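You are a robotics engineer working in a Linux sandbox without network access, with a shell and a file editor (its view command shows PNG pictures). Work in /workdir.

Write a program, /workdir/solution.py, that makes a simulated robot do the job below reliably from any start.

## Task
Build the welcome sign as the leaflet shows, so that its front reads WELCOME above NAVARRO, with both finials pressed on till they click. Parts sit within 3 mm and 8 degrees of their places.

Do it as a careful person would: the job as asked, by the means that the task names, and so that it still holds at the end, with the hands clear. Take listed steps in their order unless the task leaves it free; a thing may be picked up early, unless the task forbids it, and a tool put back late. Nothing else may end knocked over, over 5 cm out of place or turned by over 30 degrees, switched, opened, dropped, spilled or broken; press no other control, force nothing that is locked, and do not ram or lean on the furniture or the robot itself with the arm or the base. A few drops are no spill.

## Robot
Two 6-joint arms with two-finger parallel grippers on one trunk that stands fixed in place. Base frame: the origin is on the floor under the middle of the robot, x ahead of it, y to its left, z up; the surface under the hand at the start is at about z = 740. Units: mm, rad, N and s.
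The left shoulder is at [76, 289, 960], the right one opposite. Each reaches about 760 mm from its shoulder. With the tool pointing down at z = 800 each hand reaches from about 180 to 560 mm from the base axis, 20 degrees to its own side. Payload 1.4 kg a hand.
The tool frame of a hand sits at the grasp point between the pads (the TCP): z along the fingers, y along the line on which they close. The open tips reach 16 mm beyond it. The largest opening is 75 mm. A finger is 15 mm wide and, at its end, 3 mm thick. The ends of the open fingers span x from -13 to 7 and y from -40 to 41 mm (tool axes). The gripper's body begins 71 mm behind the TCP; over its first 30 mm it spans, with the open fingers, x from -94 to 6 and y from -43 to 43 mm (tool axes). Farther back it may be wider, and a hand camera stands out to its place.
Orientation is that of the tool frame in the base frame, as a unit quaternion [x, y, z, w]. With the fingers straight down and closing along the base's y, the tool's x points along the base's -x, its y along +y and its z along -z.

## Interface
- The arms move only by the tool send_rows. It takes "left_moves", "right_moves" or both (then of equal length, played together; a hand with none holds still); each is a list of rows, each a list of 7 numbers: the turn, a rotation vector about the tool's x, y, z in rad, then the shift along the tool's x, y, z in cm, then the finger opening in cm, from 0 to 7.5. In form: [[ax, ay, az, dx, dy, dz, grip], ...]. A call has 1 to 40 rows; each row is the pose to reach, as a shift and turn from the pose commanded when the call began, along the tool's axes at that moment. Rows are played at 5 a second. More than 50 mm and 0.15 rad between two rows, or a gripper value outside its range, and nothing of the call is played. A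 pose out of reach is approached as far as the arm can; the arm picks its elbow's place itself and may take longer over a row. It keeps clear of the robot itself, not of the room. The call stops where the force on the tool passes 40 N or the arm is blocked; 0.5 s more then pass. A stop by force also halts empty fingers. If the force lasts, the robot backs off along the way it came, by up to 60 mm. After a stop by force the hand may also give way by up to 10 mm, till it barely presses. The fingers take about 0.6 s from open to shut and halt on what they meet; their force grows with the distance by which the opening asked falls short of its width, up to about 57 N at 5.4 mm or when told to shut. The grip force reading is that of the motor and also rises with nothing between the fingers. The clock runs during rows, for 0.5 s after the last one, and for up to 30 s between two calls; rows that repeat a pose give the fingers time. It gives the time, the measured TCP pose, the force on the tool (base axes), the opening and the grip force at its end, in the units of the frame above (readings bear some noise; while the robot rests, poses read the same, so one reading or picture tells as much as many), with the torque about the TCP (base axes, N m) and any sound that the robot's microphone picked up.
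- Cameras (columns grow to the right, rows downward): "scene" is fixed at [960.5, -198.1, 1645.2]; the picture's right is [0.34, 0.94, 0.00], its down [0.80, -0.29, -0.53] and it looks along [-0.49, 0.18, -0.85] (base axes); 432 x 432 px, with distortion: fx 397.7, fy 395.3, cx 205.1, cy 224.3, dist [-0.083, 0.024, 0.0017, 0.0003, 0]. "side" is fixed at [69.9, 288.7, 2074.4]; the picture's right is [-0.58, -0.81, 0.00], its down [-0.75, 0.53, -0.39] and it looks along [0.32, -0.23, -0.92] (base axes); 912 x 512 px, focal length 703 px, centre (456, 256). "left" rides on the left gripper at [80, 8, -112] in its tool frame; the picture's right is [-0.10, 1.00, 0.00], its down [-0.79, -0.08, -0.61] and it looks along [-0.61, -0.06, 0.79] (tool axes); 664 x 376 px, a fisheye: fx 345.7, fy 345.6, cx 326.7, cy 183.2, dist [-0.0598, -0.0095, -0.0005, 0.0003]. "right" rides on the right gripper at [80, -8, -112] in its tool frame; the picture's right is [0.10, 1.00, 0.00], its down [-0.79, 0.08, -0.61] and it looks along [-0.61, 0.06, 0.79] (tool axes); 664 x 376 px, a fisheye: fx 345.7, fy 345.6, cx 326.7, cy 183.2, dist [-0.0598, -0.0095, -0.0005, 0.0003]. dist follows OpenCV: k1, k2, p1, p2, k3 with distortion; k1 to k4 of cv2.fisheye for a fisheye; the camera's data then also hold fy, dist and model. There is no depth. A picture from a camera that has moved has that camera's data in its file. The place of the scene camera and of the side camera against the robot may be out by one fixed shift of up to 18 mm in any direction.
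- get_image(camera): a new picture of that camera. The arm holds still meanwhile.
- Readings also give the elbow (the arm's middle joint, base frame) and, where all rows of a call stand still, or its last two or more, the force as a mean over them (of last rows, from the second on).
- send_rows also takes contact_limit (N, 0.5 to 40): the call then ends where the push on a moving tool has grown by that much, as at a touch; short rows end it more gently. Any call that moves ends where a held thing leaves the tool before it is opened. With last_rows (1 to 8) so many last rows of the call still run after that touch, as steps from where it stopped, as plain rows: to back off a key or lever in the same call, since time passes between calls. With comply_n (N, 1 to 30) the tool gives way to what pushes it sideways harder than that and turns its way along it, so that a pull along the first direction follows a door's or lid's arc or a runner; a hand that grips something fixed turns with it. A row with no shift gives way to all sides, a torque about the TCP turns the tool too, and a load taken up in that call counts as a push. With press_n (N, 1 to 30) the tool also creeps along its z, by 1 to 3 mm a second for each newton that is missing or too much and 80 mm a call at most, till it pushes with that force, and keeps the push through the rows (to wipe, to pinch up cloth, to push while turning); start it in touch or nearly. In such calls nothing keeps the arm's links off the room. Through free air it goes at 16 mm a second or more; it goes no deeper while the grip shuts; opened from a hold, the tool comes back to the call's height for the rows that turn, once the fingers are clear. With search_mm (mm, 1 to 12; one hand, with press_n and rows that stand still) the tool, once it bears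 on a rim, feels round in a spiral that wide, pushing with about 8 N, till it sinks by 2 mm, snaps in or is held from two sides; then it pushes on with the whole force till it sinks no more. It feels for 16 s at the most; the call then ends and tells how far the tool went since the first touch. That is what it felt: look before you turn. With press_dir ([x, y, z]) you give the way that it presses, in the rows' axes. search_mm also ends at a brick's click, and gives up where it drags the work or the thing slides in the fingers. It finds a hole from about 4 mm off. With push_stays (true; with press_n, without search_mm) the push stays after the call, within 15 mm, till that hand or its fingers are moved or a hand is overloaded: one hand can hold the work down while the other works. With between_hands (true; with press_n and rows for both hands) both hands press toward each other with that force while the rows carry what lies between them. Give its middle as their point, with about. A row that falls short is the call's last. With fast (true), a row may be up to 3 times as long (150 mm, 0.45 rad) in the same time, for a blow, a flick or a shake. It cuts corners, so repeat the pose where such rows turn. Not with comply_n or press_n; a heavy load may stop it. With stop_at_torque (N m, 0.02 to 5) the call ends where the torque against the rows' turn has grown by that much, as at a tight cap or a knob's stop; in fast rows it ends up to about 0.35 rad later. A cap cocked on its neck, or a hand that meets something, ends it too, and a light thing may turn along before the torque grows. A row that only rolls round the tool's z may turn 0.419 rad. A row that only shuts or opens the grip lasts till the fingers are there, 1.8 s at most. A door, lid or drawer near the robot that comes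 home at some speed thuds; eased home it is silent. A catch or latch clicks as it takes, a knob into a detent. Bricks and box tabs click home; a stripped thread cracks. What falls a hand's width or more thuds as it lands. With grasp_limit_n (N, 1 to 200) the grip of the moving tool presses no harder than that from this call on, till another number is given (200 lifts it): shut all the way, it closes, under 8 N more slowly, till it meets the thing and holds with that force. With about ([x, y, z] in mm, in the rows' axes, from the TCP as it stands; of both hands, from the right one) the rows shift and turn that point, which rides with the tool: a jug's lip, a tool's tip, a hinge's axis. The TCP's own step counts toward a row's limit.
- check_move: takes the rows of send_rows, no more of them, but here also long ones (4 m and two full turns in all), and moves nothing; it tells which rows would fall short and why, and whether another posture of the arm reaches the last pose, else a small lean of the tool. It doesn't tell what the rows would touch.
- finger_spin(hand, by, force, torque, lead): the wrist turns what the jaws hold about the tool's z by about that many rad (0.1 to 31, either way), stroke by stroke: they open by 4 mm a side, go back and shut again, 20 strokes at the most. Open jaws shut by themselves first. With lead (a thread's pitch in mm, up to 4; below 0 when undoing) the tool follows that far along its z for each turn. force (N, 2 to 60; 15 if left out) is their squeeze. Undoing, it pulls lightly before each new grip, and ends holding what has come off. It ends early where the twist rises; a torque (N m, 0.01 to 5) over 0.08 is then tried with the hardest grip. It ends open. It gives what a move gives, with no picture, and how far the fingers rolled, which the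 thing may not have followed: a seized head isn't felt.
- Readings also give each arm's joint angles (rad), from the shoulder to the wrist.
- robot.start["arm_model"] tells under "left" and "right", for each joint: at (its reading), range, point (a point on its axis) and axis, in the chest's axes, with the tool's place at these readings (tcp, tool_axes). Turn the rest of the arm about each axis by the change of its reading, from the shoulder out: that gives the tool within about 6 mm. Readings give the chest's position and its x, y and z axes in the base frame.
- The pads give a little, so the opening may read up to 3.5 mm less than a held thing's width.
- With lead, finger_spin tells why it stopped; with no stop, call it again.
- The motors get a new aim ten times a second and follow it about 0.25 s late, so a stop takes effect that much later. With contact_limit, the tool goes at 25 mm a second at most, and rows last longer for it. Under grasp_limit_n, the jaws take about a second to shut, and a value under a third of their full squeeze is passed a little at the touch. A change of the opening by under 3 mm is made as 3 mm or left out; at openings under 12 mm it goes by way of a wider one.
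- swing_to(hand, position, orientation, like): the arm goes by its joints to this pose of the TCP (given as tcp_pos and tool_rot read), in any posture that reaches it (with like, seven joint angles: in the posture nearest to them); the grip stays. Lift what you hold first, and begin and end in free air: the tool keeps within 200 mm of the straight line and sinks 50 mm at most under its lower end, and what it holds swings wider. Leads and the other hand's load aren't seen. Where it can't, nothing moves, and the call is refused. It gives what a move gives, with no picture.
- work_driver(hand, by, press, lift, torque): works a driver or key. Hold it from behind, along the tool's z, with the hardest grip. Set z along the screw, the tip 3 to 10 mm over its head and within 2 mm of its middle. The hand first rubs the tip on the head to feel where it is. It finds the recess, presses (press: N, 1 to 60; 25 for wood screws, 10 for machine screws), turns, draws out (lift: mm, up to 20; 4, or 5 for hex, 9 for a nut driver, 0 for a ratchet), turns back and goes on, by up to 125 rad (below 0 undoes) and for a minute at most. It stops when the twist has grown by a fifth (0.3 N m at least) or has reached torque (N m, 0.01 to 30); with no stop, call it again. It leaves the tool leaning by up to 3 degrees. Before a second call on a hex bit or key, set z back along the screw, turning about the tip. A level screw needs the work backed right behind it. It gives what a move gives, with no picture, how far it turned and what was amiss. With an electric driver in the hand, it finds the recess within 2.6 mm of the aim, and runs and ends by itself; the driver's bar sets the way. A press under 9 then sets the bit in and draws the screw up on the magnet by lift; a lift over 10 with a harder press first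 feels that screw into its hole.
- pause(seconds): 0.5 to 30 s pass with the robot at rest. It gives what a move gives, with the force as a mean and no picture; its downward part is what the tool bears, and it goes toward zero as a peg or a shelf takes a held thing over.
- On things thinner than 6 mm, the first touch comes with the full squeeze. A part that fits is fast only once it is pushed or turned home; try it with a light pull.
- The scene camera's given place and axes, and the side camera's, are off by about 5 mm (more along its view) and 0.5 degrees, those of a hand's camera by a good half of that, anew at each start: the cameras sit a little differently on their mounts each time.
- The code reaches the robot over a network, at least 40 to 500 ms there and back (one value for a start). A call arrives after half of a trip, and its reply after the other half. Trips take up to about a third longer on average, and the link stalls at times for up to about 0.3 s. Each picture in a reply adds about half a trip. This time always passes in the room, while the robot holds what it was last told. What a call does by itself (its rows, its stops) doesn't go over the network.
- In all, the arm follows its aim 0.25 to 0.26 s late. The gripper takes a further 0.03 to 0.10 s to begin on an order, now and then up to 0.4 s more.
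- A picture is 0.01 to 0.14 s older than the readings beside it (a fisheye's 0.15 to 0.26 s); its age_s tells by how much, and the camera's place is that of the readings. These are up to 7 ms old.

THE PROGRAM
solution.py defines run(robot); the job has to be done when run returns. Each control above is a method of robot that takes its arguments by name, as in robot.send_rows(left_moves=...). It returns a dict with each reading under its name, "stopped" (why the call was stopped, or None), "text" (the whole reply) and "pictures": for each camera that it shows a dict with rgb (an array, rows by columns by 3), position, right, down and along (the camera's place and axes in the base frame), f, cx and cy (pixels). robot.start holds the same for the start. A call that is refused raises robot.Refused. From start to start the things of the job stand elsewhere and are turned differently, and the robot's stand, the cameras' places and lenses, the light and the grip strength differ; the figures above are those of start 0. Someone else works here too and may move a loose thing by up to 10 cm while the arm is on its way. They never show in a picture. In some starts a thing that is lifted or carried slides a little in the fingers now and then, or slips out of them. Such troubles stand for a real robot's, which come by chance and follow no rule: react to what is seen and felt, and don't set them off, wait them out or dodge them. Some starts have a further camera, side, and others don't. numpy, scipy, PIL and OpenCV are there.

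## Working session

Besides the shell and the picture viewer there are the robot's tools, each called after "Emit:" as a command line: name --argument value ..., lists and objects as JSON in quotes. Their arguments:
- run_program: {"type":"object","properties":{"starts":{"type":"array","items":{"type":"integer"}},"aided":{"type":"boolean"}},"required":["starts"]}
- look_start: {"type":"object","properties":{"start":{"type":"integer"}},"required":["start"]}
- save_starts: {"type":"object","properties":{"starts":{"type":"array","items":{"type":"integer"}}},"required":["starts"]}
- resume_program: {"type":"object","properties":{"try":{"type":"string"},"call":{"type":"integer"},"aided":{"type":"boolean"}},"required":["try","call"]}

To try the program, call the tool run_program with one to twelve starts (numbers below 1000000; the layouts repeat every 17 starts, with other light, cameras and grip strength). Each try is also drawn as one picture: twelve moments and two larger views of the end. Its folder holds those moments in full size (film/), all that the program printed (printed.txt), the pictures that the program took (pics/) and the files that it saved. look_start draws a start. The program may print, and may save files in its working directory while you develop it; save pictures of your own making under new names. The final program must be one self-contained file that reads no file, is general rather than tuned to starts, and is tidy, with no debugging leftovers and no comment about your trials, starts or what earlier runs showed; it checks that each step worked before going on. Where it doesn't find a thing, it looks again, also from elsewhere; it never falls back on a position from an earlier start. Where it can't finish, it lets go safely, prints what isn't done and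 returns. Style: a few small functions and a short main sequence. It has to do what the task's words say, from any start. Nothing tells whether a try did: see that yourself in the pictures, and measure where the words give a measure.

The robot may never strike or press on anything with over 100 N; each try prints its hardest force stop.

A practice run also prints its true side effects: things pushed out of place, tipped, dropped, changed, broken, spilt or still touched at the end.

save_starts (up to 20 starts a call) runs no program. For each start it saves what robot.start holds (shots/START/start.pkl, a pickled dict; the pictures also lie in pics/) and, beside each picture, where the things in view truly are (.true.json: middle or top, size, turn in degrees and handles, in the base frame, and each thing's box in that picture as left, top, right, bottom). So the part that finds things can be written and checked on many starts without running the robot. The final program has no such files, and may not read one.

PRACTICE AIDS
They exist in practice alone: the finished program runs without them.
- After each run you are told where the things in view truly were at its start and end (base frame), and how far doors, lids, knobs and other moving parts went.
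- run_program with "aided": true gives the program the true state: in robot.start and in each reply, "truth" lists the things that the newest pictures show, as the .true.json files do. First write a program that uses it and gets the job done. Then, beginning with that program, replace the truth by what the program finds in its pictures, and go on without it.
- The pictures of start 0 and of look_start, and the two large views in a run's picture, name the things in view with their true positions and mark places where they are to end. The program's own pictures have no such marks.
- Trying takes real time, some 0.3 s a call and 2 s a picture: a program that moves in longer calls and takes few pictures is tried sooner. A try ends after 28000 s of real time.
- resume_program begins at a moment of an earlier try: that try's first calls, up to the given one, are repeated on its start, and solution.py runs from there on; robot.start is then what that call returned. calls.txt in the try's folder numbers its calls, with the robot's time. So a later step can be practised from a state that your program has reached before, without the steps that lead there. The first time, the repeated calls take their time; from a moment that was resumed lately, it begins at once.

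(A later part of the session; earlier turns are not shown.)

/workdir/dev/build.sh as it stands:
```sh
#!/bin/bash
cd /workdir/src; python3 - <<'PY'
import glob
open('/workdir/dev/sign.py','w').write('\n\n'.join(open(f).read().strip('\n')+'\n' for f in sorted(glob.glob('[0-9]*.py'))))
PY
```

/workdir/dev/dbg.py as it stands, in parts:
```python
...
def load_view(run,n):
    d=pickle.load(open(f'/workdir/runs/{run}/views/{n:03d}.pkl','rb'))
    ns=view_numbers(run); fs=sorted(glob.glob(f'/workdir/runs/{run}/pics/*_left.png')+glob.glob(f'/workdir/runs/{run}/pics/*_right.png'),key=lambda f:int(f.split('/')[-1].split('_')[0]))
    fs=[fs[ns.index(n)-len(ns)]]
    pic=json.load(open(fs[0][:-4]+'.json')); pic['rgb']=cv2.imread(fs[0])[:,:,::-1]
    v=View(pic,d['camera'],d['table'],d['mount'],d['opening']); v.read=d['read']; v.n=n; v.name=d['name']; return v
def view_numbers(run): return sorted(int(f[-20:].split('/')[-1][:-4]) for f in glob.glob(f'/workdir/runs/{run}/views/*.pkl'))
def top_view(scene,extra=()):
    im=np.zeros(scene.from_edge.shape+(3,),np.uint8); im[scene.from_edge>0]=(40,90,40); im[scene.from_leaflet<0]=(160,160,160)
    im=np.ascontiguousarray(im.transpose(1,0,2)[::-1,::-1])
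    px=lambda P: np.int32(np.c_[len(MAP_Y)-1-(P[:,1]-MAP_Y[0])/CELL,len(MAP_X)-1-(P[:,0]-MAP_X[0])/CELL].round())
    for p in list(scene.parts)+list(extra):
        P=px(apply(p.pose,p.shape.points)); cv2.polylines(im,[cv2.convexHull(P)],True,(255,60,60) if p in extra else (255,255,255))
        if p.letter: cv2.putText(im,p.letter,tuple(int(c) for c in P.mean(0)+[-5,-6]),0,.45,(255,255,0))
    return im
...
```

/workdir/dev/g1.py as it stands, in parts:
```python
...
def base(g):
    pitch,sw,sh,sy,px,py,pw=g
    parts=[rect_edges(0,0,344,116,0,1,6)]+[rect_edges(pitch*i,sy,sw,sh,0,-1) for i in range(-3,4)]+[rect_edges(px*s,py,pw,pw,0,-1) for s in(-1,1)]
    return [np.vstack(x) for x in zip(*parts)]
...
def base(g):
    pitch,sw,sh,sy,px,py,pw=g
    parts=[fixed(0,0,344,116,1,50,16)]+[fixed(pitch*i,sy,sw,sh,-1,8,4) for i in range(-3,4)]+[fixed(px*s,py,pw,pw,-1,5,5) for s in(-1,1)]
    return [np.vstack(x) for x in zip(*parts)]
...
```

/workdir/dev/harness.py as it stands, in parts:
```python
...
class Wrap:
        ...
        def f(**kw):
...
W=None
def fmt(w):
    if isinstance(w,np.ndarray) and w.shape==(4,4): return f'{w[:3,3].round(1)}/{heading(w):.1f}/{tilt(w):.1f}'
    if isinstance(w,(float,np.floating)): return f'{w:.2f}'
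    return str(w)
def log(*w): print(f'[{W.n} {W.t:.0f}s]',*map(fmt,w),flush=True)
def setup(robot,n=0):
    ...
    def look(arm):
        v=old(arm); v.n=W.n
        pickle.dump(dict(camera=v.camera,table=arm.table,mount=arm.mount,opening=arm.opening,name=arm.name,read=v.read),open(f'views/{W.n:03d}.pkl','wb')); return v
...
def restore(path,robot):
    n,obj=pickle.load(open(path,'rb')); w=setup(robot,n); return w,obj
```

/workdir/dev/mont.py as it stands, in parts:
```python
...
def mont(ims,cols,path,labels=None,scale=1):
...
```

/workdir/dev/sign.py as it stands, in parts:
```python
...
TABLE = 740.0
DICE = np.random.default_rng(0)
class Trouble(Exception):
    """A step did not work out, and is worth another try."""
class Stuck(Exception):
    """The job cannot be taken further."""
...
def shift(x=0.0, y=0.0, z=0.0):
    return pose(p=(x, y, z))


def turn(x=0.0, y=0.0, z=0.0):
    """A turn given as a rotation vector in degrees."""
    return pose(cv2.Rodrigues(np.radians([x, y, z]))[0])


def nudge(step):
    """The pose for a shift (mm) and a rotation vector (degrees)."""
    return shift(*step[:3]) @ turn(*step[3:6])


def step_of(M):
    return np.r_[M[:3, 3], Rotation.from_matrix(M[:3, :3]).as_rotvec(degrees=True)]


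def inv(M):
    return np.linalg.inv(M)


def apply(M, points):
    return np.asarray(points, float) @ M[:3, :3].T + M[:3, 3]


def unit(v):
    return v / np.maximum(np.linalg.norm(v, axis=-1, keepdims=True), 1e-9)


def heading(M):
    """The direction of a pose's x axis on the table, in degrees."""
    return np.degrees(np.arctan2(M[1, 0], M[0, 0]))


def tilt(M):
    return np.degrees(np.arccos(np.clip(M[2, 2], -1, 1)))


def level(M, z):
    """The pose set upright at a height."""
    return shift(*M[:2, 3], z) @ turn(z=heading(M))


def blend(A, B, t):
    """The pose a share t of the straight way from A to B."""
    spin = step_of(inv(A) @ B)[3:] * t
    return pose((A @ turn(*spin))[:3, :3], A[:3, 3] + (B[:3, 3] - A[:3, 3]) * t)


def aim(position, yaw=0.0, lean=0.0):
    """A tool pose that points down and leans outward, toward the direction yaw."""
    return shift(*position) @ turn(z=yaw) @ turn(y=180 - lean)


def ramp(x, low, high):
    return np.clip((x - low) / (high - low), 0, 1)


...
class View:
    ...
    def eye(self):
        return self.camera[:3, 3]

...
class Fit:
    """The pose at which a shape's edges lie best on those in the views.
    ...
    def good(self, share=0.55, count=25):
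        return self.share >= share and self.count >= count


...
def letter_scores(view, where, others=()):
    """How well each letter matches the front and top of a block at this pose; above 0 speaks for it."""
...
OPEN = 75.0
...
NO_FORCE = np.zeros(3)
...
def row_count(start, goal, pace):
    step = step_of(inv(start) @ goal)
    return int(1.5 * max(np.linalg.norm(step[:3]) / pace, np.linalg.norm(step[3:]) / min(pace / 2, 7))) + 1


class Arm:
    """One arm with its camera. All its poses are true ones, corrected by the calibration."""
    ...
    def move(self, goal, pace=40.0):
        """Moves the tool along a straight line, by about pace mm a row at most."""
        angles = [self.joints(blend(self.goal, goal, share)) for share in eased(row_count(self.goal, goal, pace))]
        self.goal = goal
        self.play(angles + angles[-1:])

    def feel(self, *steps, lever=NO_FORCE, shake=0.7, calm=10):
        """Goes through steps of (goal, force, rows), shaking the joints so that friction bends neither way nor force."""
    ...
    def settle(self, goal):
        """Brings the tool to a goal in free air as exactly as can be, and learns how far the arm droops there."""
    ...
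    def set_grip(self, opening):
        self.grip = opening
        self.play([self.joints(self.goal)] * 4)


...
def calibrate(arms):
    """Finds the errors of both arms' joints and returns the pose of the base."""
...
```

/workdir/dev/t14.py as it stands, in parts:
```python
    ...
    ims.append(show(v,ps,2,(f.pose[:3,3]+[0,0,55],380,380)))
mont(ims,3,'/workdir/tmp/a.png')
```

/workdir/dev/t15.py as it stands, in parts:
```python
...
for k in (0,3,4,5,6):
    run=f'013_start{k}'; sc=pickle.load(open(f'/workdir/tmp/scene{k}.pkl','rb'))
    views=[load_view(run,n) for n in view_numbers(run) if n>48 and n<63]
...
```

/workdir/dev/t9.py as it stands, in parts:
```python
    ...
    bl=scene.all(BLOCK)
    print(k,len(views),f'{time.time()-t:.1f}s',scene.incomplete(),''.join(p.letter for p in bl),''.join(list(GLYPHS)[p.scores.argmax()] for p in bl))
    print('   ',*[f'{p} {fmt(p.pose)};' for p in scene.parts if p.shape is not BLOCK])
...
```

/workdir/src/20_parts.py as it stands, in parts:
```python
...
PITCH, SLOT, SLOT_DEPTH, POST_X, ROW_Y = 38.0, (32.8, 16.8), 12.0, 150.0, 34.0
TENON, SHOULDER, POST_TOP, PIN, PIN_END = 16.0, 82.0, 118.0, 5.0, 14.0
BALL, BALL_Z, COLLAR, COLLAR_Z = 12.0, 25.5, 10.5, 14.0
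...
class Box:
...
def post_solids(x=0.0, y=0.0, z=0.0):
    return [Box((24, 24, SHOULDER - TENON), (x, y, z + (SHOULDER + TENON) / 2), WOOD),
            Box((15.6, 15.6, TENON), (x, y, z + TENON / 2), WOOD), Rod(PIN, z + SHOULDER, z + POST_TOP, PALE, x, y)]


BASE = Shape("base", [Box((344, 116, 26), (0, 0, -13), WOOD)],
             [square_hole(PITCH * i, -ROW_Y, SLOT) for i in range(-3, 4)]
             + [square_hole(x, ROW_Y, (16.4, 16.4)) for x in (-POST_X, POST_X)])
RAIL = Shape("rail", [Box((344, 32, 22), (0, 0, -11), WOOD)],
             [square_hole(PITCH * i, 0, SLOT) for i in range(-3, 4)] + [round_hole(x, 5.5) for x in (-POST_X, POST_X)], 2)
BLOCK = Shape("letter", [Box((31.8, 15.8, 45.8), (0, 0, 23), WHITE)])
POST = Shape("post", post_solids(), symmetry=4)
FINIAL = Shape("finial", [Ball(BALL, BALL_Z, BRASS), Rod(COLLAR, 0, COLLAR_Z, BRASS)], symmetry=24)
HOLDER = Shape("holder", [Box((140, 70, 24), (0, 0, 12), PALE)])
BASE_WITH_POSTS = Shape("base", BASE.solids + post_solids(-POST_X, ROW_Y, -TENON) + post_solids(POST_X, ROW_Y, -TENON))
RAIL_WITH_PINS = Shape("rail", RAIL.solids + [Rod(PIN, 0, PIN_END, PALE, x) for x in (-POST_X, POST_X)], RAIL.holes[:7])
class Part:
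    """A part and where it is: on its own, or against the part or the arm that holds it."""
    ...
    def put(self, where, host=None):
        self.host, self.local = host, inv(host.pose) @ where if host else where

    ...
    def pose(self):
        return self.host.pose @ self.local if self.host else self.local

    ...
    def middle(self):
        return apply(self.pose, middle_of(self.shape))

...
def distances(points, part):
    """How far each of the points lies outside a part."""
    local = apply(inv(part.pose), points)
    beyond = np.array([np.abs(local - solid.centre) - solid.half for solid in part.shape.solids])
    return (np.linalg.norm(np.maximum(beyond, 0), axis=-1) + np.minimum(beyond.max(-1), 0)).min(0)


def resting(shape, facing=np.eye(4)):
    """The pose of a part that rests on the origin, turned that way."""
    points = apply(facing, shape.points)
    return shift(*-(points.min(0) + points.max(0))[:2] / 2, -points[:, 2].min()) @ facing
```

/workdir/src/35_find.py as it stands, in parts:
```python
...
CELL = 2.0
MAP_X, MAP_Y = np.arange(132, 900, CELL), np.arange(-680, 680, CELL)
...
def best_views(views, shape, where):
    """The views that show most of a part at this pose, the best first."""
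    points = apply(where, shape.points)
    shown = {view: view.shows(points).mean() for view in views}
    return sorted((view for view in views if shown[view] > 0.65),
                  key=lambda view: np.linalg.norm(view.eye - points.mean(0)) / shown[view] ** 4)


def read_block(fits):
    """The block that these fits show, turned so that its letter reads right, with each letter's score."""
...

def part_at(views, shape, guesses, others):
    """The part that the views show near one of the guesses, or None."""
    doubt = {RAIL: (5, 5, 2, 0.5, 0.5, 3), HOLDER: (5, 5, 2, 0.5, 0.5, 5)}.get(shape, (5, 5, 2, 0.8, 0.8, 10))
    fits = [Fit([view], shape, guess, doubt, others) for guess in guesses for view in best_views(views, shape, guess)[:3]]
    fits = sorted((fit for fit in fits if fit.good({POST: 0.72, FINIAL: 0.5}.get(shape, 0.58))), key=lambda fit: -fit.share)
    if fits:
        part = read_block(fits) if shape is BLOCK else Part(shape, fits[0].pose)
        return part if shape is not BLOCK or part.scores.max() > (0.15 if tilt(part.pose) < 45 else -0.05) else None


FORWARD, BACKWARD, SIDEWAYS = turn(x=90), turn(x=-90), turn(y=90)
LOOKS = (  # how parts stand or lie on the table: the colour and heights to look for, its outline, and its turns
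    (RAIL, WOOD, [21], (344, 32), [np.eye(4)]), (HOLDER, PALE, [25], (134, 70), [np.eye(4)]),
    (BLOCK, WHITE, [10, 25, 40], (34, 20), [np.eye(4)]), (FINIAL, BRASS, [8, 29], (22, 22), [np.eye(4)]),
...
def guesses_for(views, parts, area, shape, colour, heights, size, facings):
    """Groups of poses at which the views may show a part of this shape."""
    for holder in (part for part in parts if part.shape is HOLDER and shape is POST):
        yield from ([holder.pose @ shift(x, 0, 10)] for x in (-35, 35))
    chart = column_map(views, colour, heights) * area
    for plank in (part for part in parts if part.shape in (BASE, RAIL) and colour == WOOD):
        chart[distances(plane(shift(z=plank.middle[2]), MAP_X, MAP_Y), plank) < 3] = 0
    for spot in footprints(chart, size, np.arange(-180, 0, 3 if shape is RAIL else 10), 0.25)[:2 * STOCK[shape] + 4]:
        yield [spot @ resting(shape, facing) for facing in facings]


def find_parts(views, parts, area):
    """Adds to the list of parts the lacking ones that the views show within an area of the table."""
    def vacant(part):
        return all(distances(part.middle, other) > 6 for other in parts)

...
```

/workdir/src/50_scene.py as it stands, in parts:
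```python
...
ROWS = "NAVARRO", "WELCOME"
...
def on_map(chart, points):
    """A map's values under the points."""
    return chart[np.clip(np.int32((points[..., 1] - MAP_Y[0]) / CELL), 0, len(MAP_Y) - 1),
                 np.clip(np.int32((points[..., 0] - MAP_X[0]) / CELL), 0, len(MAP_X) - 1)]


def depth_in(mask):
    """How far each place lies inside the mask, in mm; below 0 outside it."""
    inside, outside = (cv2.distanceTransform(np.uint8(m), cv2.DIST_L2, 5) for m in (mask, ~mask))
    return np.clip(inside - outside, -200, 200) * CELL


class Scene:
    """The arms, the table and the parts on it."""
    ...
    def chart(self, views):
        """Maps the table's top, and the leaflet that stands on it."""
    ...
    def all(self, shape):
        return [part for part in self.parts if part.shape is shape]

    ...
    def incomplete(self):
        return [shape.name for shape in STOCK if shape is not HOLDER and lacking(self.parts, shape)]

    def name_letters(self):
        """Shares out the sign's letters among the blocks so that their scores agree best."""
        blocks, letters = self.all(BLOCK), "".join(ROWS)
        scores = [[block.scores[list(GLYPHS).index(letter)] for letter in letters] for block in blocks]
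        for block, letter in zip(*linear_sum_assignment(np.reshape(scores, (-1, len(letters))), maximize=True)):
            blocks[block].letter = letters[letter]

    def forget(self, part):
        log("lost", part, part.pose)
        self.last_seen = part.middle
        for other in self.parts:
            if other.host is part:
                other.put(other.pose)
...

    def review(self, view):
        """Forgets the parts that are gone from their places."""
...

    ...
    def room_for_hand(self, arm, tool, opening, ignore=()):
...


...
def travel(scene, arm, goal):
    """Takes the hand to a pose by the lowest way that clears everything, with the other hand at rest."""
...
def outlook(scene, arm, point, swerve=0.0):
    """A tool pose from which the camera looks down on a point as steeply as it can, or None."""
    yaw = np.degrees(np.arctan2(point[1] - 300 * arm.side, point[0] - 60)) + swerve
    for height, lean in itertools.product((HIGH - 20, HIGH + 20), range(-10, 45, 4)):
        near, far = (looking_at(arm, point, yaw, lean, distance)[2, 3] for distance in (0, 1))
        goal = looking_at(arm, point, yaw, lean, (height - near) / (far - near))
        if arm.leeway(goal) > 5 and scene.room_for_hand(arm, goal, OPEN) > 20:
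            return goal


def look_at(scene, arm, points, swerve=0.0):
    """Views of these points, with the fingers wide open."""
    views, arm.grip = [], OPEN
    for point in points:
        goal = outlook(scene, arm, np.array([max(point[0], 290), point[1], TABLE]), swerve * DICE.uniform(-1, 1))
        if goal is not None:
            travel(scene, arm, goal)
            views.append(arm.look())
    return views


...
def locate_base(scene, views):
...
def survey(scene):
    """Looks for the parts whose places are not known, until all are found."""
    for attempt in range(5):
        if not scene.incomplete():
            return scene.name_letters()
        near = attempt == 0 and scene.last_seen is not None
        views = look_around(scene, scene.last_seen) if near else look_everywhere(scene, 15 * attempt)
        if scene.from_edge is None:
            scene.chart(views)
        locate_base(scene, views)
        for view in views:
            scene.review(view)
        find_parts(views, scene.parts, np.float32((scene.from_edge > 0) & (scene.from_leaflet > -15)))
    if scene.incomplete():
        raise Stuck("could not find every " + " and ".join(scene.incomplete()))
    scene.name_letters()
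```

```bash
cd /workdir && python3 - <<'EOF'
p='/workdir/src/20_parts.py'; s=open(p).read()
s=s.replace("TENON, SHOULDER, POST_TOP, PIN, PIN_END = 16.0, 82.0, 118.0, 5.0, 14.0","TENON, SHOULDER, POST_TOP, PIN, PIN_END = 15.0, 81.0, 116.0, 4.9, 13.0")
s=s.replace("Box((24, 24, SHOULDER - TENON)","Box((23.7, 23.7, SHOULDER - TENON)")
open(p,'w').write(s)
p='/workdir/src/35_find.py'; s=open(p).read()
s=s[:s.index('def part_at')]+'''def part_at(views, shape, guesses, others):
    """The part that the views show near one of the guesses, or None. A fallen one has to show clearly."""
    fallen = tilt(guesses[0]) > 45
    doubt = (5, 5, 0.5, 0.4, 0.4, 3 if shape in (RAIL, HOLDER) else 10)
    least = {POST: 0.7, FINIAL: 0.5}.get(shape, 0.75 if fallen else 0.58)
    fits = [Fit([view], shape, guess, doubt, others) for guess in guesses for view in best_views(views, shape, guess)[:3]]
    fits = sorted((fit for fit in fits if fit.good(least)), key=lambda fit: -fit.share)
    if len(fits) > fallen:
        part = read_block(fits) if shape is BLOCK else Part(shape, fits[0].pose)
        return part if shape is not BLOCK or part.scores.max() > (-0.05 if fallen else 0.15) else None


'''+s[s.index('FORWARD, BACKWARD'):]
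s=s.replace("(134, 70)","(140, 70)").replace("PALE, [25]","PALE, [23]").replace("shift(x, 0, 10)","shift(x, 0, 24 - TENON)")
open(p,'w').write(s)
p='/workdir/src/50_scene.py'; s=open(p).read()
s=s.replace("range(-10, 45, 4)):","range(-22, 45, 4)):").replace("max(point[0], 290)","max(point[0], 270)")
s=s.replace("np.float32((scene.from_edge > 0) & (scene.from_leaflet > -15))","np.float32((scene.from_edge > 0) & (scene.from_leaflet > -10) & (MAP_X < 840))")
open(p,'w').write(s)
EOF
cat > src/60_plan.py <<'EOF'
# ---------------------------------------------------------------- choosing an arm, a hold and a way

PAD = np.array([-3.0, 0.0, 9.0])


class Hold:
    """A way to grip a part: where the pads meet it, from which side, and how wide it is there.

    Only a hold that is final suits the part's place in the sign.
    """

    def __init__(self, pad, yaw, lean, width, cost, final=False, roll=0.0):
        self.grip = aim(pad, yaw, lean) @ turn(z=roll) @ shift(*-PAD)
        self.width, self.opening, self.cost, self.final = width, width + 16, cost, final


def holds_around(centre, reach, yaw, width, cost):
    """Holds from all round a closing axis, with the pads drawn toward the hand."""
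    return [Hold(np.array(centre) - aim(centre, yaw, lean)[:3, 2] * reach, yaw, lean, width, cost) for lean in range(-165, 181, 15)]


def slot_pinch(y, lean):
    """The hold on what lies between two slots, with a fingertip's corner as deep in each as it goes."""
    slope = np.tan(np.radians(lean))
    depth = SLOT[1] / (slope + 1 / slope)
    corner = np.array([0, y - SLOT[1] / 2 + depth * slope, -depth])
    return Hold(corner + aim(corner, 90, lean)[:3, :3] @ (PAD - [6.5, 0, 16]), 90, lean, 2 * PITCH - SLOT[0], abs(lean - 30) / 10, True)


HOLDS = {
    BLOCK: [Hold((0, 0, 40), 90, lean, 32, abs(lean - 25) / 10, True) for lean in range(15, 46, 5)]
    + [hold for yaw in (0, 90, 180, 270) for hold in holds_around((0, 0, 23), (10, 6, 18), yaw, 32 if yaw % 180 else 16, 2)],
    POST: [Hold((0, 0, 62), 90, lean, 24, abs(lean - 22) / 10, True) for lean in range(15, 41, 5)]
    + holds_around((0, 0, 58), (4, 4, 10), 90, 24, 2)
    + [Hold((0, 0, 103), yaw, lean, 10, 3) for yaw in range(0, 90, 15) for lean in range(10, 80, 10)],
    FINIAL: [Hold((0, 0, BALL_Z), 90, lean, 2 * BALL, abs(lean - 20) / 10, True) for lean in range(10, 36, 5)]
    + [Hold((0, 0, BALL_Z), 90, lean, 2 * BALL, 2 + abs(roll) / 15, roll=roll) for lean in range(-135, 136, 10) for roll in (-30, 0, 30)],
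    RAIL: [slot_pinch(0, lean) for lean in range(25, 46, 5)],
    BASE: [slot_pinch(-ROW_Y, lean) for lean in range(25, 51, 5)]}


def hover_over(shape, where, tool):
    """The pose short of a grip from which the camera sees the part, with the fingers clear above it."""
    back = tool @ shift(z=-15)
    tips = apply(back, [(6.5, 0, 16), (-11, 0, 16)])[:, 2].min()
    return shift(z=max(apply(where, shape.points)[:, 2].max() + 14 - tips, 15)) @ back


def free_places(scene, part, keep_clear=()):
    """Poses on the table where the part would rest with room around it."""
    shape, rail = part.shape, part.shape is RAIL
    free = np.uint8((scene.from_edge > (8 if rail else 25)) & (scene.from_leaflet > 20))
    for other in [*scene.others(part), *keep_clear]:
        outline = (apply(other.pose, other.shape.points)[:, :2] - [MAP_X[0], MAP_Y[0]]) / CELL
        cv2.fillConvexPoly(free, cv2.convexHull(np.int32(outline.round())), 0)
    room = depth_in(free > 0)
    facings = [np.eye(4)] + ([FORWARD, BACKWARD] if tilt(part.pose) > 45 else [])
    spine = np.c_[np.linspace(-160, 160, 17) * rail, np.zeros((17, 2))]
    x, y, yaw = DICE.uniform((230, -480, -np.pi), (620, 480, np.pi), (80000 if rail else 8000, 3)).T
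    along = np.stack([x[:, None] + spine[:, 0] * np.cos(yaw)[:, None], y[:, None] + spine[:, 0] * np.sin(yaw)[:, None]], -1)
    roomy = np.flatnonzero(on_map(room, along).min(1) > (28 if rail else 42 if len(facings) == 1 else 70))
    return [shift(x[i], y[i], TABLE) @ turn(z=np.degrees(yaw[i])) @ resting(shape, facings[i % len(facings)])
            for i in roomy[:2000 // len(shape.turns)]]


class Route:
    """The cheapest chain of grips that takes a part to its target, by way of places on the table.

    Without a target, any of the places will do. arm, hold, start and end tell the first move.
    """

    def __init__(self, scene, part, target=None, places=(), tolls=0.0):
        self.scene, self.part, self.aimed = scene, part, target is not None
        self.poses = np.array([part.pose, *places] + [target] * self.aimed)[:, None] @ part.shape.turns
        self.options = list(itertools.product(scene.arms, HOLDS[part.shape]))
        self.tolls = np.zeros(len(self.poses))
        self.tolls[1:1 + len(places)] = tolls
        self.costs = np.stack([self.reach_costs(arm, hold) for arm, hold in self.options], -1)
        self.arm = None
        checked = set()
        while len(checked) < 600 and (chain := self.cheapest()):
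            fresh = [entry for entry in chain if entry not in checked]
            if not fresh:
                self.arm, self.hold = self.options[chain[0][2]]
                self.start, self.end = (self.poses[entry[:2]] for entry in chain[:2])
                self.arrives = len(chain) == 2
                return
            for entry in fresh:
                checked.add(entry)
                self.costs[entry] += self.room_cost(*entry)

    def reach_costs(self, arm, hold):
        """What this arm and hold cost at each pose, going by the joints and the table alone."""
        tools = self.poses @ hold.grip
        costs = np.full(tools.shape[:2], np.inf, np.float32)
        usable = (tools[..., 2, 2] < -0.2) & ((tools @ arm.mount)[..., 2, 3] > TABLE + 16)
        usable[-1] &= hold.final or not self.aimed
        leeway = arm.leeway(tools[usable])
        costs[usable] = np.where(leeway > 1, hold.cost + 5 * ramp(leeway, 22, 1) ** 2, np.inf)
        return costs

    def room_cost(self, place, variant, option):
        (arm, hold), where = self.options[option], self.poses[place, variant]
        tool = where @ hold.grip
        hover = hover_over(self.part.shape, where, tool)
        if self.aimed and place == len(self.poses) - 1:
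            clear = self.scene.room_for_hand(arm, tool, hold.width, [self.part, self.scene.base, *self.scene.all(RAIL)]) > -3
            return 0 if clear and arm.leeway(np.array([tool, shift(z=20) @ tool])).min() > 8 else np.inf
        room = min(self.scene.room_for_hand(arm, blend(tool, hover, t), hold.opening, [self.part]) for t in (0, 0.5, 1))
        return 6 * ramp(room, 12, 2) if room > 2 and arm.leeway(hover) > -3 else np.inf

    def cheapest(self):
        """The (place, variant, option) of each pick and each put on the cheapest way, or None."""
        costs = self.costs.min(1)
        totals, trail, chains = np.r_[0, np.full(len(costs) - 1, np.inf)], [], []
        for _ in range(4 if self.aimed and len(costs) > 2 else 1):
            picks = totals[:, None] + costs
            puts = picks.min(0) + costs + 15 + self.tolls[:, None]
            trail.append((picks.argmin(0), puts.argmin(1)))
            totals = np.r_[np.inf, puts.min(1)[1:]]
            place, chain = len(costs) - 1 if self.aimed else totals.argmin(), []
            total = totals[place]
            for sources, options in trail[::-1]:
                option = options[place]
                chain = [(p, self.costs[p, :, option].argmin(), option) for p in (sources[option], place)] + chain
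                place = sources[option]
            chains.append((total, chain))
        total, chain = min(chains, key=lambda found: found[0])
        return chain if total < np.inf else None


def route_to(scene, part, target):
    """The way to the target, straight if there is one, or None."""
    route = Route(scene, part, target)
    if not route.arm:
        places = free_places(scene, part)
        route = Route(scene, part, target, places, [np.linalg.norm(p[:2, 3] - part.middle[:2]) / 200 for p in places])
    return route if route.arm else None


def route_aside(scene, part, keep_clear):
    """The way to a handy free place that is clear of these parts, or None."""
    places = free_places(scene, part, keep_clear)
    handy = np.array([330, 0] if part.shape is RAIL else [420, np.sign(part.middle[1]) * 330])
    tolls = [np.linalg.norm(p[:2, 3] - handy) / 40 + np.abs(np.cos(np.radians(heading(p)))) * 4 for p in places]
    route = Route(scene, part, None, places, tolls) if places else None
    return route if route and route.arm else None


def base_move(scene):
    """Where to draw the base so that both hands reach all of it, and the poses it passes; None if it lies well."""
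    start, best = scene.base.pose, (np.inf, None)
    fixed = scene.all(HOLDER) + scene.all(POST)
    goals = [shift(x, y, TABLE + 26) @ turn(z=yaw) for x in range(440, 530, 20) for y in range(-60, 101, 20) for yaw in (-100, -90, -80)]
    for goal in [start] + goals:
        cost = max(goal[0, 3] - 450, 0) * 1.5 + abs(goal[1, 3]) * 0.4 + abs(heading(goal) + 90) + 55 * (goal is not start)
        if cost < best[0] and on_map(scene.from_edge, apply(goal, BASE.points)).min() > 20:
            passed = [Part(BASE, blend(start, goal, share)) for share in np.linspace(0.1, 1, 8)] if goal is not start else []
            cost += sum(1000 if part in fixed else 25 for part in in_the_way(scene, passed))
            best = min(best, (cost, passed), key=lambda option: option[0])
    return best[1]


def in_the_way(scene, passed):
    return [part for part in scene.others(scene.base) if any(
        distances(apply(part.pose, part.shape.points), ghost).min() < min(12, distances(apply(part.pose, part.shape.points), scene.base).min() - 1)
        for ghost in passed)]
EOF
cat > src/70_moves.py <<'EOF'
# ---------------------------------------------------------------- taking and leaving parts

DOWN = np.array([0.0, 0.0, -1.0])


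def sight(scene, view, part, doubt, shape=None, axes=np.eye(3), least=0.5):
    """Corrects a part's pose from a view; False if the view does not show it there."""
    shape = shape or part.shape
    others = [other for other in scene.others(part) if not (other.shape is POST and shape is not part.shape)]
    fit = Fit([view], shape, part.pose, doubt, others, axes)
    log("   sight", part, step_of(inv(part.pose) @ fit.pose), fit.share, fit.count)
    if fit.good(least, 18):
        part.put(fit.pose, part.host)
    return fit.good(least, 18)


def sight_held(scene, arm, view):
    """Corrects the held part's pose in the hand, where it may have slid."""
    axes = view.tool[:3, :3]
    if not (sight(scene, view, arm.held, (2, 0.7, 2, 0.7, 3, 0.7), axes=axes, least=0.6)
            or sight(scene, view, arm.held, (5, 1, 5, 3, 12, 3), axes=axes)):
        raise Trouble(f"the {arm.held} is not seen in the hand")


def sight_base(scene, view, shape=BASE):
    scene.base.put(level(scene.base.pose, TABLE + 26))
    if not sight(scene, view, scene.base, (3, 3, 2, 0.4, 0.4, 1), shape):
        raise Trouble("the base is not where it was")


def find_again(scene, view, part):
    """Makes sure of a loose part, and of a block's letter, from close by."""
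    if part is scene.base:
        return sight_base(scene, view)
    if not sight(scene, view, part, (4, 4, 1, 0.7, 0.7, 2 if part.shape is RAIL else 7)):
        scene.forget(part)
        raise Trouble(f"the {part} is not where it was")
    if part.shape is BLOCK:
        letter = part.letter
        part.scores = part.scores + letter_scores(view, part.pose, scene.others(part))
        scene.name_letters()
        if part.letter != letter:
            raise Trouble(f"the {letter} reads {part.letter} from close by")
    scene.review(view)


def take(scene, route):
    """Grips the part where it stands."""
    arm, part, hold = route.arm, route.part, route.hold
    log("take", part, arm.name, route.start, "lean", 180 - tilt(route.start @ hold.grip), "to", route.end, route.arrives)
    part.put(route.start)
    arm.grip = hold.opening
    travel(scene, arm, hover_over(part.shape, part.pose, part.pose @ hold.grip))
    arm.settle(arm.goal)
    find_again(scene, arm.look(), part)
    grip = part.pose @ hold.grip
    if np.linalg.norm(grip[:3, 3] - (route.start @ hold.grip)[:3, 3]) > 12 or scene.room_for_hand(arm, grip, hold.opening, [part]) < -2:
        raise Trouble(f"the {part} has to be taken another way")
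    pinch = part.shape in (BASE, RAIL)
    arm.move(shift(z=12) @ grip, 15) if np.linalg.norm(arm.goal[:3, 3] - grip[:3, 3]) > 0 else None
    arm.feel((grip, DOWN * 2 * pinch, 3), calm=5 + 3 * pinch, shake=0.5)
    log("   at grip", step_of(inv(arm.pose) @ grip))
    arm.set_grip(0)
    log("   gripped", arm.opening, step_of(inv(arm.pose) @ grip))
    if abs(arm.opening + 1 - hold.width) > 2.5:
        raise Trouble(f"the fingers closed to {arm.opening:.0f} mm on the {part}")
    part.put(arm.pose @ nudge(step_of(inv(arm.pose) @ grip) * [1, 0, 1, 0, 1, 0]) @ inv(hold.grip), arm)
    arm.held = part


def lift(scene, arm):
    arm.move(shift(z=30) @ arm.goal, 12)
    sight_held(scene, arm, arm.look())


def let_go(arm, spare, host=None):
    """Takes the strain out of the arm, opens the fingers by a little and draws them off upward."""
    part = arm.held
    arm.feel((arm.pose, NO_FORCE, 2), shake=0.4, calm=3)
    part.put(part.pose, host)
    arm.held = None
    arm.set_grip(arm.opening + spare)
    arm.move(shift(z=hover_over(part.shape, part.pose, arm.goal)[2, 3] - arm.goal[2, 3] + 8) @ arm.goal, 10)


def put_down(scene, arm, where):
    """Sets the held part on the table."""
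    part = arm.held
    travel(scene, arm, shift(z=25) @ where @ inv(part.local))
    sight_held(scene, arm, arm.look())
    arm.settle(shift(z=8) @ where @ inv(part.local))
    arm.feel((where @ inv(part.local), 2 * DOWN, 5), shake=0.4, calm=5)
    let_go(arm, 14)
    part.put(shift(z=where[2, 3] - part.pose[2, 3]) @ part.pose)


def relocate(scene, route):
    take(scene, route)
    lift(scene, route.arm)
    put_down(scene, route.arm, route.end)


def draw_base(scene, route):
    """Slides the base over the table."""
    arm = route.arm
    take(scene, route)
    goal = route.end @ inv(scene.base.local)
    pull = 4 * unit(goal[:3, 3] - arm.goal[:3, 3]) + DOWN
    arm.feel((arm.goal, pull, 3), (goal, pull, row_count(arm.goal, goal, 12)), shake=0, calm=1)
    let_go(arm, 16)
    locate_base(scene, look_at(scene, arm, [scene.base.middle]))


# ---------------------------------------------------------------- seating parts in the sign

def line_up(scene, arm, host, offset, shape=None):
    """Brings the held part to a pose against its host, going by the camera."""
    part = arm.held
    travel(scene, arm, shift(z=10) @ host.pose @ offset @ inv(part.local))
    for attempt in range(4):
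        view = arm.look()
        if host is scene.base:
            sight_base(scene, view, shape or BASE)
        elif not sight(scene, view, host, (3, 3, 2, 1, 0.4, 1), shape):
            raise Trouble(f"the {host} is not where it was")
        sight_held(scene, arm, view)
        miss = step_of(inv(host.pose @ offset) @ part.pose)
        log("   miss", miss)
        if attempt and np.linalg.norm(miss[:3]) < 2.5:
            return
        arm.settle(host.pose @ offset @ inv(part.local))


def short_of(part, host, local):
    """How far a part stands above its seat."""
    return (inv(host.pose @ local) @ part.pose)[2, 3]


def slide_in(scene, arm, host, local):
    """Sets a corner of a block or post into its hole, slides it to the hole's corner, rights it and pushes it home."""
    part = arm.held
    half, depth, pitch, roll = ((16, 8), SLOT_DEPTH, 12, 5) if part.shape is BLOCK else ((7.8, 7.8), TENON, 10, 10)
    corner = np.array([half[0], -half[1], 0])

    def tipped(x, y, z, share=1.0):
        return local @ shift(*corner + [x, y, z + depth]) @ turn(x=pitch * share, y=roll * share) @ shift(*-corner)

    def step(offset, push, rows):
        return host.pose @ offset @ inv(part.local), host.pose[:3, :3] @ push, rows

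    line_up(scene, arm, host, tipped(-2.5, 4, 5))
    lever = apply(part.pose, corner) - arm.pose[:3, 3]
    arm.feel(step(tipped(-2.5, 4, -2), (0, 0, -1.5), 4), step(tipped(0.4, 3, -2.5), (1.2, 0, -1.5), 5),
             step(tipped(0.4, -0.4, -3.5), (1, -1.5, -2), 6), step(tipped(0.3, -0.3, -7, 0), (0.5, -0.7, -2.5), 9),
             step(local, (0, 0, -4), 5), lever=lever, calm=6)


def lower_rail(scene, arm, host, local):
    """Lowers the rail over both pins."""
    part, above = arm.held, 22 + PIN_END + 2
    line_up(scene, arm, host, local @ shift(z=above + 5), BASE_WITH_POSTS)
    goal = host.pose @ local @ inv(part.local)
    arm.feel((shift(z=above - 6) @ goal, DOWN, 12), calm=4)
    log("   rail on pins", step_of(inv(host.pose @ local) @ part.pose))
    if short_of(part, host, local) < above - 4:
        arm.feel((goal, 4 * DOWN, 14), calm=6)


def press_finial(scene, arm, host, local):
    """Starts a finial on its pin and presses it till it clicks."""
    part, above = arm.held, PIN_END + 2
    line_up(scene, arm, host, local @ shift(z=above + 4), RAIL_WITH_PINS)
    goal = host.pose @ local @ inv(part.local)
    arm.feel((shift(z=above - 5) @ goal, 2 * DOWN, 10), calm=4)
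    log("   finial on pin", step_of(inv(host.pose @ local) @ part.pose))


SEATING = {BLOCK: (slide_in, 5.5), POST: (slide_in, 12), RAIL: (lower_rail, 14), FINIAL: (press_finial, 10)}


def seat(scene, arm, host, local):
    """Puts the held part into its place in the sign, lets go and checks that it sits there."""
    part = arm.held
    method, spare = SEATING[part.shape]
    for _ in range(5):
        method(scene, arm, host, local)
        log("   seated?", step_of(inv(host.pose @ local) @ part.pose))
        if short_of(part, host, local) < 3:
            part.put(host.pose @ local, arm)
            let_go(arm, spare, host)
            part.local = local
            return check_seat(scene, arm.look(), part)
        arm.move(shift(z=25) @ arm.pose, 10)
    raise Trouble(f"the {part} does not go into its place")


def check_seat(scene, view, part):
    """Raises Trouble, and counts the part as loose, unless the view shows it in its place."""
    host, local = part.host, part.local
    sight_base(scene, view) if host is scene.base else sight(scene, view, host, (3, 3, 2, 1, 0.4, 1))
    if not sight(scene, view, part, (1.5, 1.5, 2, 2, 2, 2)):
        scene.forget(part)
        raise Trouble(f"the {part} is not in its place")
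    miss = step_of(inv(local) @ part.local)
    log("   sits", part, miss)
    if abs(miss[2]) > 2.5 or np.abs(miss[3:5]).max() > 7:
        part.put(part.pose)
        raise Trouble(f"the {part} does not sit right")
    part.local = local
EOF
cat > src/80_main.py <<'EOF'
# ---------------------------------------------------------------- the job

def row(word, host, y):
    return [(BLOCK, letter, host, shift(PITCH * (i - 3), y, -SLOT_DEPTH)) for i, letter in enumerate(word)]


STEPS = (  # in the leaflet's order: the part, its letter, what it goes into, and where
    row(ROWS[0], BASE, -ROW_Y) + [(POST, "", BASE, shift(x, ROW_Y, -TENON)) for x in (POST_X, -POST_X)]
    + [(RAIL, "", BASE, shift(0, ROW_Y, SHOULDER - TENON + 22))] + [(FINIAL, "", RAIL, shift(x)) for x in (-POST_X, POST_X)]
    + row(ROWS[1], RAIL, 0))


def steps_left(scene):
    return [(shape, letter, host, local) for shape, letter, host, local in STEPS if not any(
        part.host and part.host.shape is host and np.linalg.norm(part.local[:3, 3] - local[:3, 3]) < 10 for part in scene.all(shape))]


def bring_base_near(scene):
    """Takes one step toward having the base within easy reach; True once it is."""
    passed = base_move(scene)
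    for part in in_the_way(scene, passed):
        route = route_aside(scene, part, passed)
        if route:
            return relocate(scene, route)
    route = Route(scene, scene.base, passed[-1].pose) if passed and not in_the_way(scene, passed) else None
    if route and route.arm:
        draw_base(scene, route)
    return True


def advance(scene):
    """Makes the next move of the assembly; True once none is left."""
    if not steps_left(scene):
        return True
    shape, letter, host, local = steps_left(scene)[0]
    host = scene.all(host)[0]
    loose = sorted((part for part in scene.all(shape) if part.letter == letter and not part.host), key=lambda part: -part.middle[1])
    route = next(filter(None, (route_to(scene, part, host.pose @ local) for part in loose)), None)
    if not route:
        raise Stuck(f"no hand can bring the {shape.name} {letter} to its place")
    if not route.arrives:
        return relocate(scene, route)
    take(scene, route)
    lift(scene, route.arm)
    seat(scene, route.arm, host, inv(host.pose) @ route.end)


def recover(scene):
    """Frees the hands after a step that went wrong."""
    for arm in scene.arms:
        if arm.held:
            scene.forget(arm.held) if arm.held is not scene.base else scene.base.put(scene.base.pose)
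            arm.held = None
        if arm.grip == 0:
            arm.set_grip(min(arm.opening + 14, OPEN))
            arm.move(shift(z=50) @ arm.pose, 15)


def persist(scene, task):
    """Repeats a task until it tells that it is done."""
    troubles = 0
    while troubles < 25:
        try:
            survey(scene)
            if task(scene):
                return
        except Trouble as trouble:
            troubles += 1
            log("TROUBLE", trouble)
            recover(scene)
    raise Stuck("too many steps went wrong")


def run(robot):
    arms = [Arm(robot, "left", 1), Arm(robot, "right", -1)]
    scene = Scene(arms, calibrate(arms))
    persist(scene, bring_base_near)
    persist(scene, advance)
    for arm in arms:
        travel(scene, arm, arm.rest)
EOF
dev/build.sh; cat > dev/t16.py <<'EOF'
from harness import *
import sys
ims=[]
for k in map(int,sys.argv[1:]):
    run=f'013_start{k}'
    n0,(arms,base)=pickle.load(open(f'/workdir/runs/{run}/cal.pkl','rb'))
    for a in arms: a.held=None; a.rest=aim((280, 420 * a.side, 955), 0, 5)
    views=[load_view(run,n) for n in view_numbers(run) if n>n0]
    scene=Scene(arms,base); scene.chart(views); locate_base(scene,views)
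    find_parts(views, scene.parts, np.float32((scene.from_edge > 0) & (scene.from_leaflet > -10) & (MAP_X < 840))); scene.name_letters()
    print(k,scene.incomplete(),len(scene.all(BLOCK)),*[f'{p} {fmt(p.pose)};' for p in scene.parts if p.shape in (POST,HOLDER) or tilt(p.pose)>20])
    pickle.dump(scene,open(f'/workdir/tmp/scene{k}.pkl','wb'))
EOF
cat > dev/t17.py <<'EOF'
"dry run of the planner"
from harness import *
import sys
ims=[]
def desc(r): return f"{r.part}:{r.arm.name[0]}{180-tilt(r.start@r.hold.grip):.0f}"+("" if r.arrives and r.aimed else f">({r.end[0,3]:.0f},{r.end[1,3]:.0f},{heading(r.end):.0f})")
for k in sys.argv[1:]:
    scene=pickle.load(open(f'/workdir/tmp/scene{k}.pkl','rb')); out=[]; t=time.time()
    passed=base_move(scene); ims.append(top_view(scene,passed[-1:]))
    while True:
        passed=base_move(scene); w=in_the_way(scene,passed)
        r=next(filter(None,(route_aside(scene,p,passed) for p in w)),None)
        if r: out.append(desc(r)); r.part.put(r.end); continue
        if passed and not w:
            r=Route(scene,scene.base,passed[-1].pose)
            if r.arm: out.append(desc(r)+fmt(r.end)); scene.base.put(r.end)
            else: out.append('NO DRAG')
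        elif w: out.append('BLOCKED')
        break
    ims.append(top_view(scene))
    for shape,letter,host,local in STEPS:
        host=scene.all(host)[0]
        for _ in range(5):
            loose=sorted((p for p in scene.all(shape) if p.letter==letter and not p.host),key=lambda p:-p.middle[1])
            r=next(filter(None,(route_to(scene,p,host.pose@local) for p in loose)),None)
            if not r: out.append(f'STUCK {shape.name}{letter}[{len(loose)}]'); break
            out.append(desc(r)); r.part.put(r.end,host if r.arrives else None)
            if r.arrives: break
    print(k,f'{time.time()-t:.1f}s',' '.join(out).replace('letter ',''))
mont(ims,2,'/workdir/tmp/a.png',scale=.7)
EOF
cd dev && python3 t16.py 0 1 3 4 5 6 && python3 t17.py 0 1 3 4 5 6
```

```text
0 [] 14 holder [606.2 287.  740.3]/-104.7/0.3; post [617.8 320.9 749.3]/-105.6/0.6; post [599.9 252.5 749.1]/-103.2/0.4;
1 ['letter'] 12 holder [618.  380.5 740.5]/-91.2/0.4; post [619.5 415.3 749.3]/-90.8/0.8; post [619.5 345.  749.3]/-90.3/0.6;
3 [] 14 holder [556.2 215.3 740.2]/-97.9/0.4; post [559.7 252.2 749.2]/-97.6/0.6; post [547.3 183.5 748.8]/-97.1/0.4;
4 ['letter'] 12 holder [592.3 306.7 740.5]/-86.3/0.4; post [590.3 342.  749.5]/-84.7/0.6; post [592.4 270.4 740.1]/-85.2/0.0;
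5 [] 14 holder [780.7 373.9 740.2]/-61.7/0.3; post [764.3 400.9 749.2]/-63.1/0.3; post [800.3 341.3 749.3]/-62.5/0.3;
6 [] 14 holder [716.3 375.5 740.5]/-65.9/0.1; post [702.8 407.9 749.6]/-64.3/0.1; post [732.2 343.9 749.5]/-66.5/0.1;
0 3.1s O:r25>(425,-325,-96) base:l30[460.   0. 766.]/-90.0/0.0 N:l25 A:l25 V:l25 A:r25 R:l25 R:r25 O:r25 post:l25>(319,183,175) post:l20>(312,-176,-143) post:r20 post:l20 rail:l30 finial:r20>(337,-117,-35) finial:l20 finial:r30 W:r45 E:l25 L:r30 C:l25 O:r25 M:l30>(364,194,-35) M:r25 E:r25
1 3.1s rail:l30>(344,2,-89) base:l30[440.   0. 766.]/-90.0/0.0 N:l25 A:l25 STUCK letterV[0] A:r25 R:l25 STUCK letterR[0] O:r35 post:l26>(546,-4,-115) post:l25>(352,224,-37) post:r30 post:l25 rail:l30 finial:r55>(338,-177,-5) finial:l20 finial:r25 W:r45 E:l25 L:r25 C:l25 O:r25 M:l35 E:r40
3 1.8s base:l30[440. -40. 766.]/-100.0/0.0 N:l25 A:l25 V:l25 A:r25 R:l25 R:r25 O:r25 post:l20>(369,142,-127) post:l20>(316,195,-46) post:r25 post:l20 rail:l30 finial:r35 finial:r25 W:r40 E:l25 L:r25 C:r25 O:r25 M:l40 E:r30>(274,-283,-168) E:r25
4 1.1s N:l25 A:l25 V:l15 A:r25 R:l25 R:r25 O:r25 post:l20>(347,192,-123) post:l25>(535,30,-150) post:r25 post:l25 rail:l30 finial:r35 finial:r20 STUCK letterW[0] E:l25 STUCK letterL[0] C:l25 O:r25 M:l35 E:r25
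5 4.2s rail:l30>(338,103,-92) base:l30[440.  20. 766.]/-100.0/0.0 N:l25 A:l25 V:l25 A:r25 R:l25 R:r45 O:r25 post:l70>(540,-24,-61) post:l70>(568,-103,-83) post:r20 post:l60>(571,115,-172) post:l20 rail:l30 finial:r30>(360,-194,-142) finial:l25 finial:r30 W:r25>(359,-186,-163) W:l25 E:l25 L:r30 C:l25 O:r25 M:l35 E:r45>(450,-238,-96) E:r25
6 3.2s rail:l30>(346,-6,-90) base:l30[440.  80. 766.]/-90.0/0.0 N:l25 A:l25 V:l25 A:r25 R:l25 R:r25 O:r25 post:l45>(597,419,-87) post:l25 post:l60>(609,295,-92) post:l20 rail:l30 finial:r25>(354,-155,11) finial:l20 finial:r20 W:r25>(398,-154,-151) W:l25 E:l25 L:r45 C:l25 O:r25 M:l25 E:r25
```

```bash
cd /workdir && python3 - <<'EOF'
p='/workdir/src/60_plan.py'; s=open(p).read()
s=s.replace("Hold((0, 0, 40), 90, lean, 32, abs(lean - 25) / 10, True)","Hold((0, 0, 40), 90, lean, 32, abs(lean - 25) / 10 + 12 * (lean > 35), True)")
s=s.replace('''        self.arm = None
        checked = set()
        while len(checked) < 600 and (chain := self.cheapest()):
            fresh = [entry for entry in chain if entry not in checked]
            if not fresh:
                self.arm, self.hold = self.options[chain[0][2]]
                self.start, self.end = (self.poses[entry[:2]] for entry in chain[:2])
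                self.arrives = len(chain) == 2
                return
            for entry in fresh:
                checked.add(entry)
                self.costs[entry] += self.room_cost(*entry)
''','''        self.total, checked = np.inf, set()
        while len(checked) < 1000:
            total, chain = self.cheapest()
            if total == np.inf:
                return
            if checked.issuperset(chain):
                self.total, self.arrives = total, len(chain) == 2
                self.arm, self.hold = self.options[chain[0][2]]
                self.start, self.end = (self.poses[entry[:2]] for entry in chain[:2])
                return
            for entry in set(chain) - checked:
                checked.add(entry)
                self.costs[entry] += self.room_cost(*entry)

    def __bool__(self):
        return bool(self.total < np.inf)
''')
s=s.replace('''"""The (place, variant, option) of each pick and each put on the cheapest way, or None."""''','''"""The cost of the cheapest way, and the (place, variant, option) of each pick and each put on it."""''')
s=s.replace('''        total, chain = min(chains, key=lambda found: found[0])
        return chain if total < np.inf else None
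''','''        return min(chains, key=lambda found: found[0])
''')
s=s[:s.index('def route_to')]+'''def route_to(scene, parts, target):
    """The first of these parts that can go straight to the target with ease, else the cheapest way of any."""
    for part in parts:
        route = Route(scene, part, target)
        if route.total < 36:
            return route
    routes = []
    for part in parts:
        places = free_places(scene, part)
        routes.append(Route(scene, part, target, places, [np.linalg.norm(p[:2, 3] - part.middle[:2]) / 200 for p in places]))
    return min(routes, key=lambda route: route.total)


'''+s[s.index('def route_aside'):]
s=s.replace('''    route = Route(scene, part, None, places, tolls) if places else None
    return route if route and route.arm else None
''','''    return Route(scene, part, None, places, tolls)
''').replace("clear of these parts, or None.","clear of these parts.")
open(p,'w').write(s)
p='/workdir/src/80_main.py'; s=open(p).read()
s=s.replace("    route = next(filter(None, (route_to(scene, part, host.pose @ local) for part in loose)), None)\n","    route = loose and route_to(scene, loose, host.pose @ local)\n")
s=s.replace("    if route and route.arm:\n","    if route:\n")
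open(p,'w').write(s)
p='/workdir/src/70_moves.py'; s=open(p).read()
s=s.replace("    arm.move(shift(z=12) @ grip, 15) if np.linalg.norm(arm.goal[:3, 3] - grip[:3, 3]) > 0 else None\n    arm.feel((grip, DOWN * 2 * pinch, 3), calm=5 + 3 * pinch, shake=0.5)",
"    arm.feel((shift(z=10) @ grip, NO_FORCE, row_count(arm.goal, grip, 20)), (grip, DOWN * 2 * pinch, 3), calm=5 + 3 * pinch, shake=0.5)")
open(p,'w').write(s)
p='/workdir/src/35_find.py'; s=open(p).read()
s=s.replace("{POST: 0.7, FINIAL: 0.5}","{POST: 0.62, FINIAL: 0.5}")
s=s.replace("        return all(distances(part.middle, other) > 6 for other in parts)","        foot = [*part.middle[:2], part.pose[2, 3] + 22 if part.shape is POST else part.middle[2]]\n        return all(distances(np.array([part.middle, foot]), other).min() > 3 for other in parts)")
open(p,'w').write(s)
p='/workdir/dev/t17.py'; s=open(p).read()
s=s.replace("r=next(filter(None,(route_to(scene,p,host.pose@local) for p in loose)),None)","r=loose and route_to(scene,loose,host.pose@local)").replace("if r.arm:","if r:")
open(p,'w').write(s)
EOF
cat >> dev/harness.py <<'EOF'
import traceback
def checkpoints():
    "saves the scene before each task step as sNNN.pkl (NNN = call number)"
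    for name in ('advance','bring_base_near'):
        def wrap(f,name=name):
            def g(scene):
                pickle.dump((W.n,scene),open(f's{W.n:04d}.pkl','wb')); log('==',name,len(steps_left(scene)))
                if len(steps_left(scene))<=STOP[0]: raise Stuck('stop for dev')
                return f(scene)
            return g
        setattr(sign,name,wrap(getattr(sign,name)))
STOP=[-1]
def resumed(robot,run,n):
    w,scene=restore(f'/workdir/runs/{run}/s{n:04d}.pkl',robot)
    for a in scene.arms: a.robot=w
    checkpoints(); return w,scene
def quiet(f,*a):
    "prints to a file only; the last lines go to the reply"
    import contextlib
    with open('log.txt','w',buffering=1) as out, contextlib.redirect_stdout(out):
        try: f(*a)
        except Stuck as e: print('STUCK',e)
        except Exception: traceback.print_exc(file=out)
    L=open('log.txt').read().splitlines()
    print('\n'.join(l[:150] for l in [l for l in L[:-2] if 'TROUBLE' in l or 'not done' in l][-8:]+L[-2:]))
EOF
cat > solution.py <<'EOF'
import sys; sys.path.insert(0,'/workdir/dev')
from harness import *
def run(robot):
    w=setup(robot); checkpoints(); STOP[0]=15
    quiet(sign.run,w)
EOF
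dev/build.sh; cd dev; python3 t16.py 3 4; python3 t17.py 0 3 5; python3 - <<'EOF'
from harness import *
sc=pickle.load(open('/workdir/tmp/scene3.pkl','rb'))
for p in sc.all(BLOCK): print(p,fmt(p.pose),p.scores.max().round(2),end='; ')
EOF
```

```text
3 [] 14 holder [556.2 215.3 740.2]/-97.9/0.4; post [559.7 252.2 749.2]/-97.6/0.6; post [547.3 183.5 748.8]/-97.1/0.4;
4 ['letter'] 12 holder [592.3 306.7 740.5]/-86.3/0.4; post [590.3 342.  749.5]/-84.7/0.6; post [592.1 269.1 749.2]/-85.2/0.4;
0 3.4s O:r25>(425,-325,-96) base:l30[460.   0. 766.]/-90.0/0.0 N:l25 A:l25 V:l25 A:r25 R:l25 R:r25 O:r25 post:l20>(333,186,-131) post:r25 post:l25 rail:l30 finial:r20>(337,-117,-35) finial:l20 finial:r30 W:r25>(352,-157,-129) W:l25 E:l25 L:r30 C:l25 O:r25 M:l30>(359,157,-11) M:r25 E:r25
3 2.4s base:l30[440. -40. 766.]/-100.0/0.0 N:l25 A:l25 V:l25 A:r25 R:l25 R:r25 O:r25 post:l20>(360,149,-163) post:r20 post:l20 rail:l30 finial:r35 finial:r25 W:r25>(293,-181,-145) W:l25 E:l25 L:r25 C:r25 O:r25 M:l25>(364,180,-33) M:r25 E:r30>(277,-306,-21) E:r25
5 5.4s rail:l30>(343,70,-94) C:l25>(400,307,-85) base:l30[440.  40. 766.]/-90.0/0.0 N:l25 A:l25 V:l25 A:r25 R:l25 R:r45>(614,-194,-69) R:r25 O:r25 post:l70>(552,-8,-54) post:r25 post:l70>(600,300,-80) post:l20 rail:l30 finial:r45>(370,253,-54) finial:l20 finial:r30 W:r25>(372,-190,-140) W:l25 E:l25 L:r35 C:l25 O:r25 M:l35 E:r30
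letter V [282.7 306.6 739.9]/-103.6/0.1 0.16; letter O [ 422.1 -398.9  739.8]/-79.6/0.1 0.47; letter E [420.9 280.8 739.8]/-109.1/0.1 0.7; letter N [364.1 380.9 739.9]/-118.3/0.0 0.32; letter A [ 385.8 -348.7  739.9]/-88.6/0.2 0.38; letter E [ 246.6 -281.8  739.9]/-74.4/0.3 0.15; letter O [ 415.6 -290.6  739.9]/-77.6/0.1 0.86; letter L [ 313.7 -459.4  739.9]/-109.8/0.1 0.58; letter C [261.9 144.2 739.8]/-56.4/0.1 0.27; letter W [ 570.7 -372.6  739.8]/-100.4/0.2 0.87; letter A [474.9 236.4 739.8]/-66.8/0.2 0.84; letter R [322.7 219.3 739.9]/-112.6/0.1 0.43; letter M [424.4 198.3 739.8]/-87.8/0.1 0.68; letter R [ 513.5 -308.5  739.8]/-123.1/0.1 0.71; 
```

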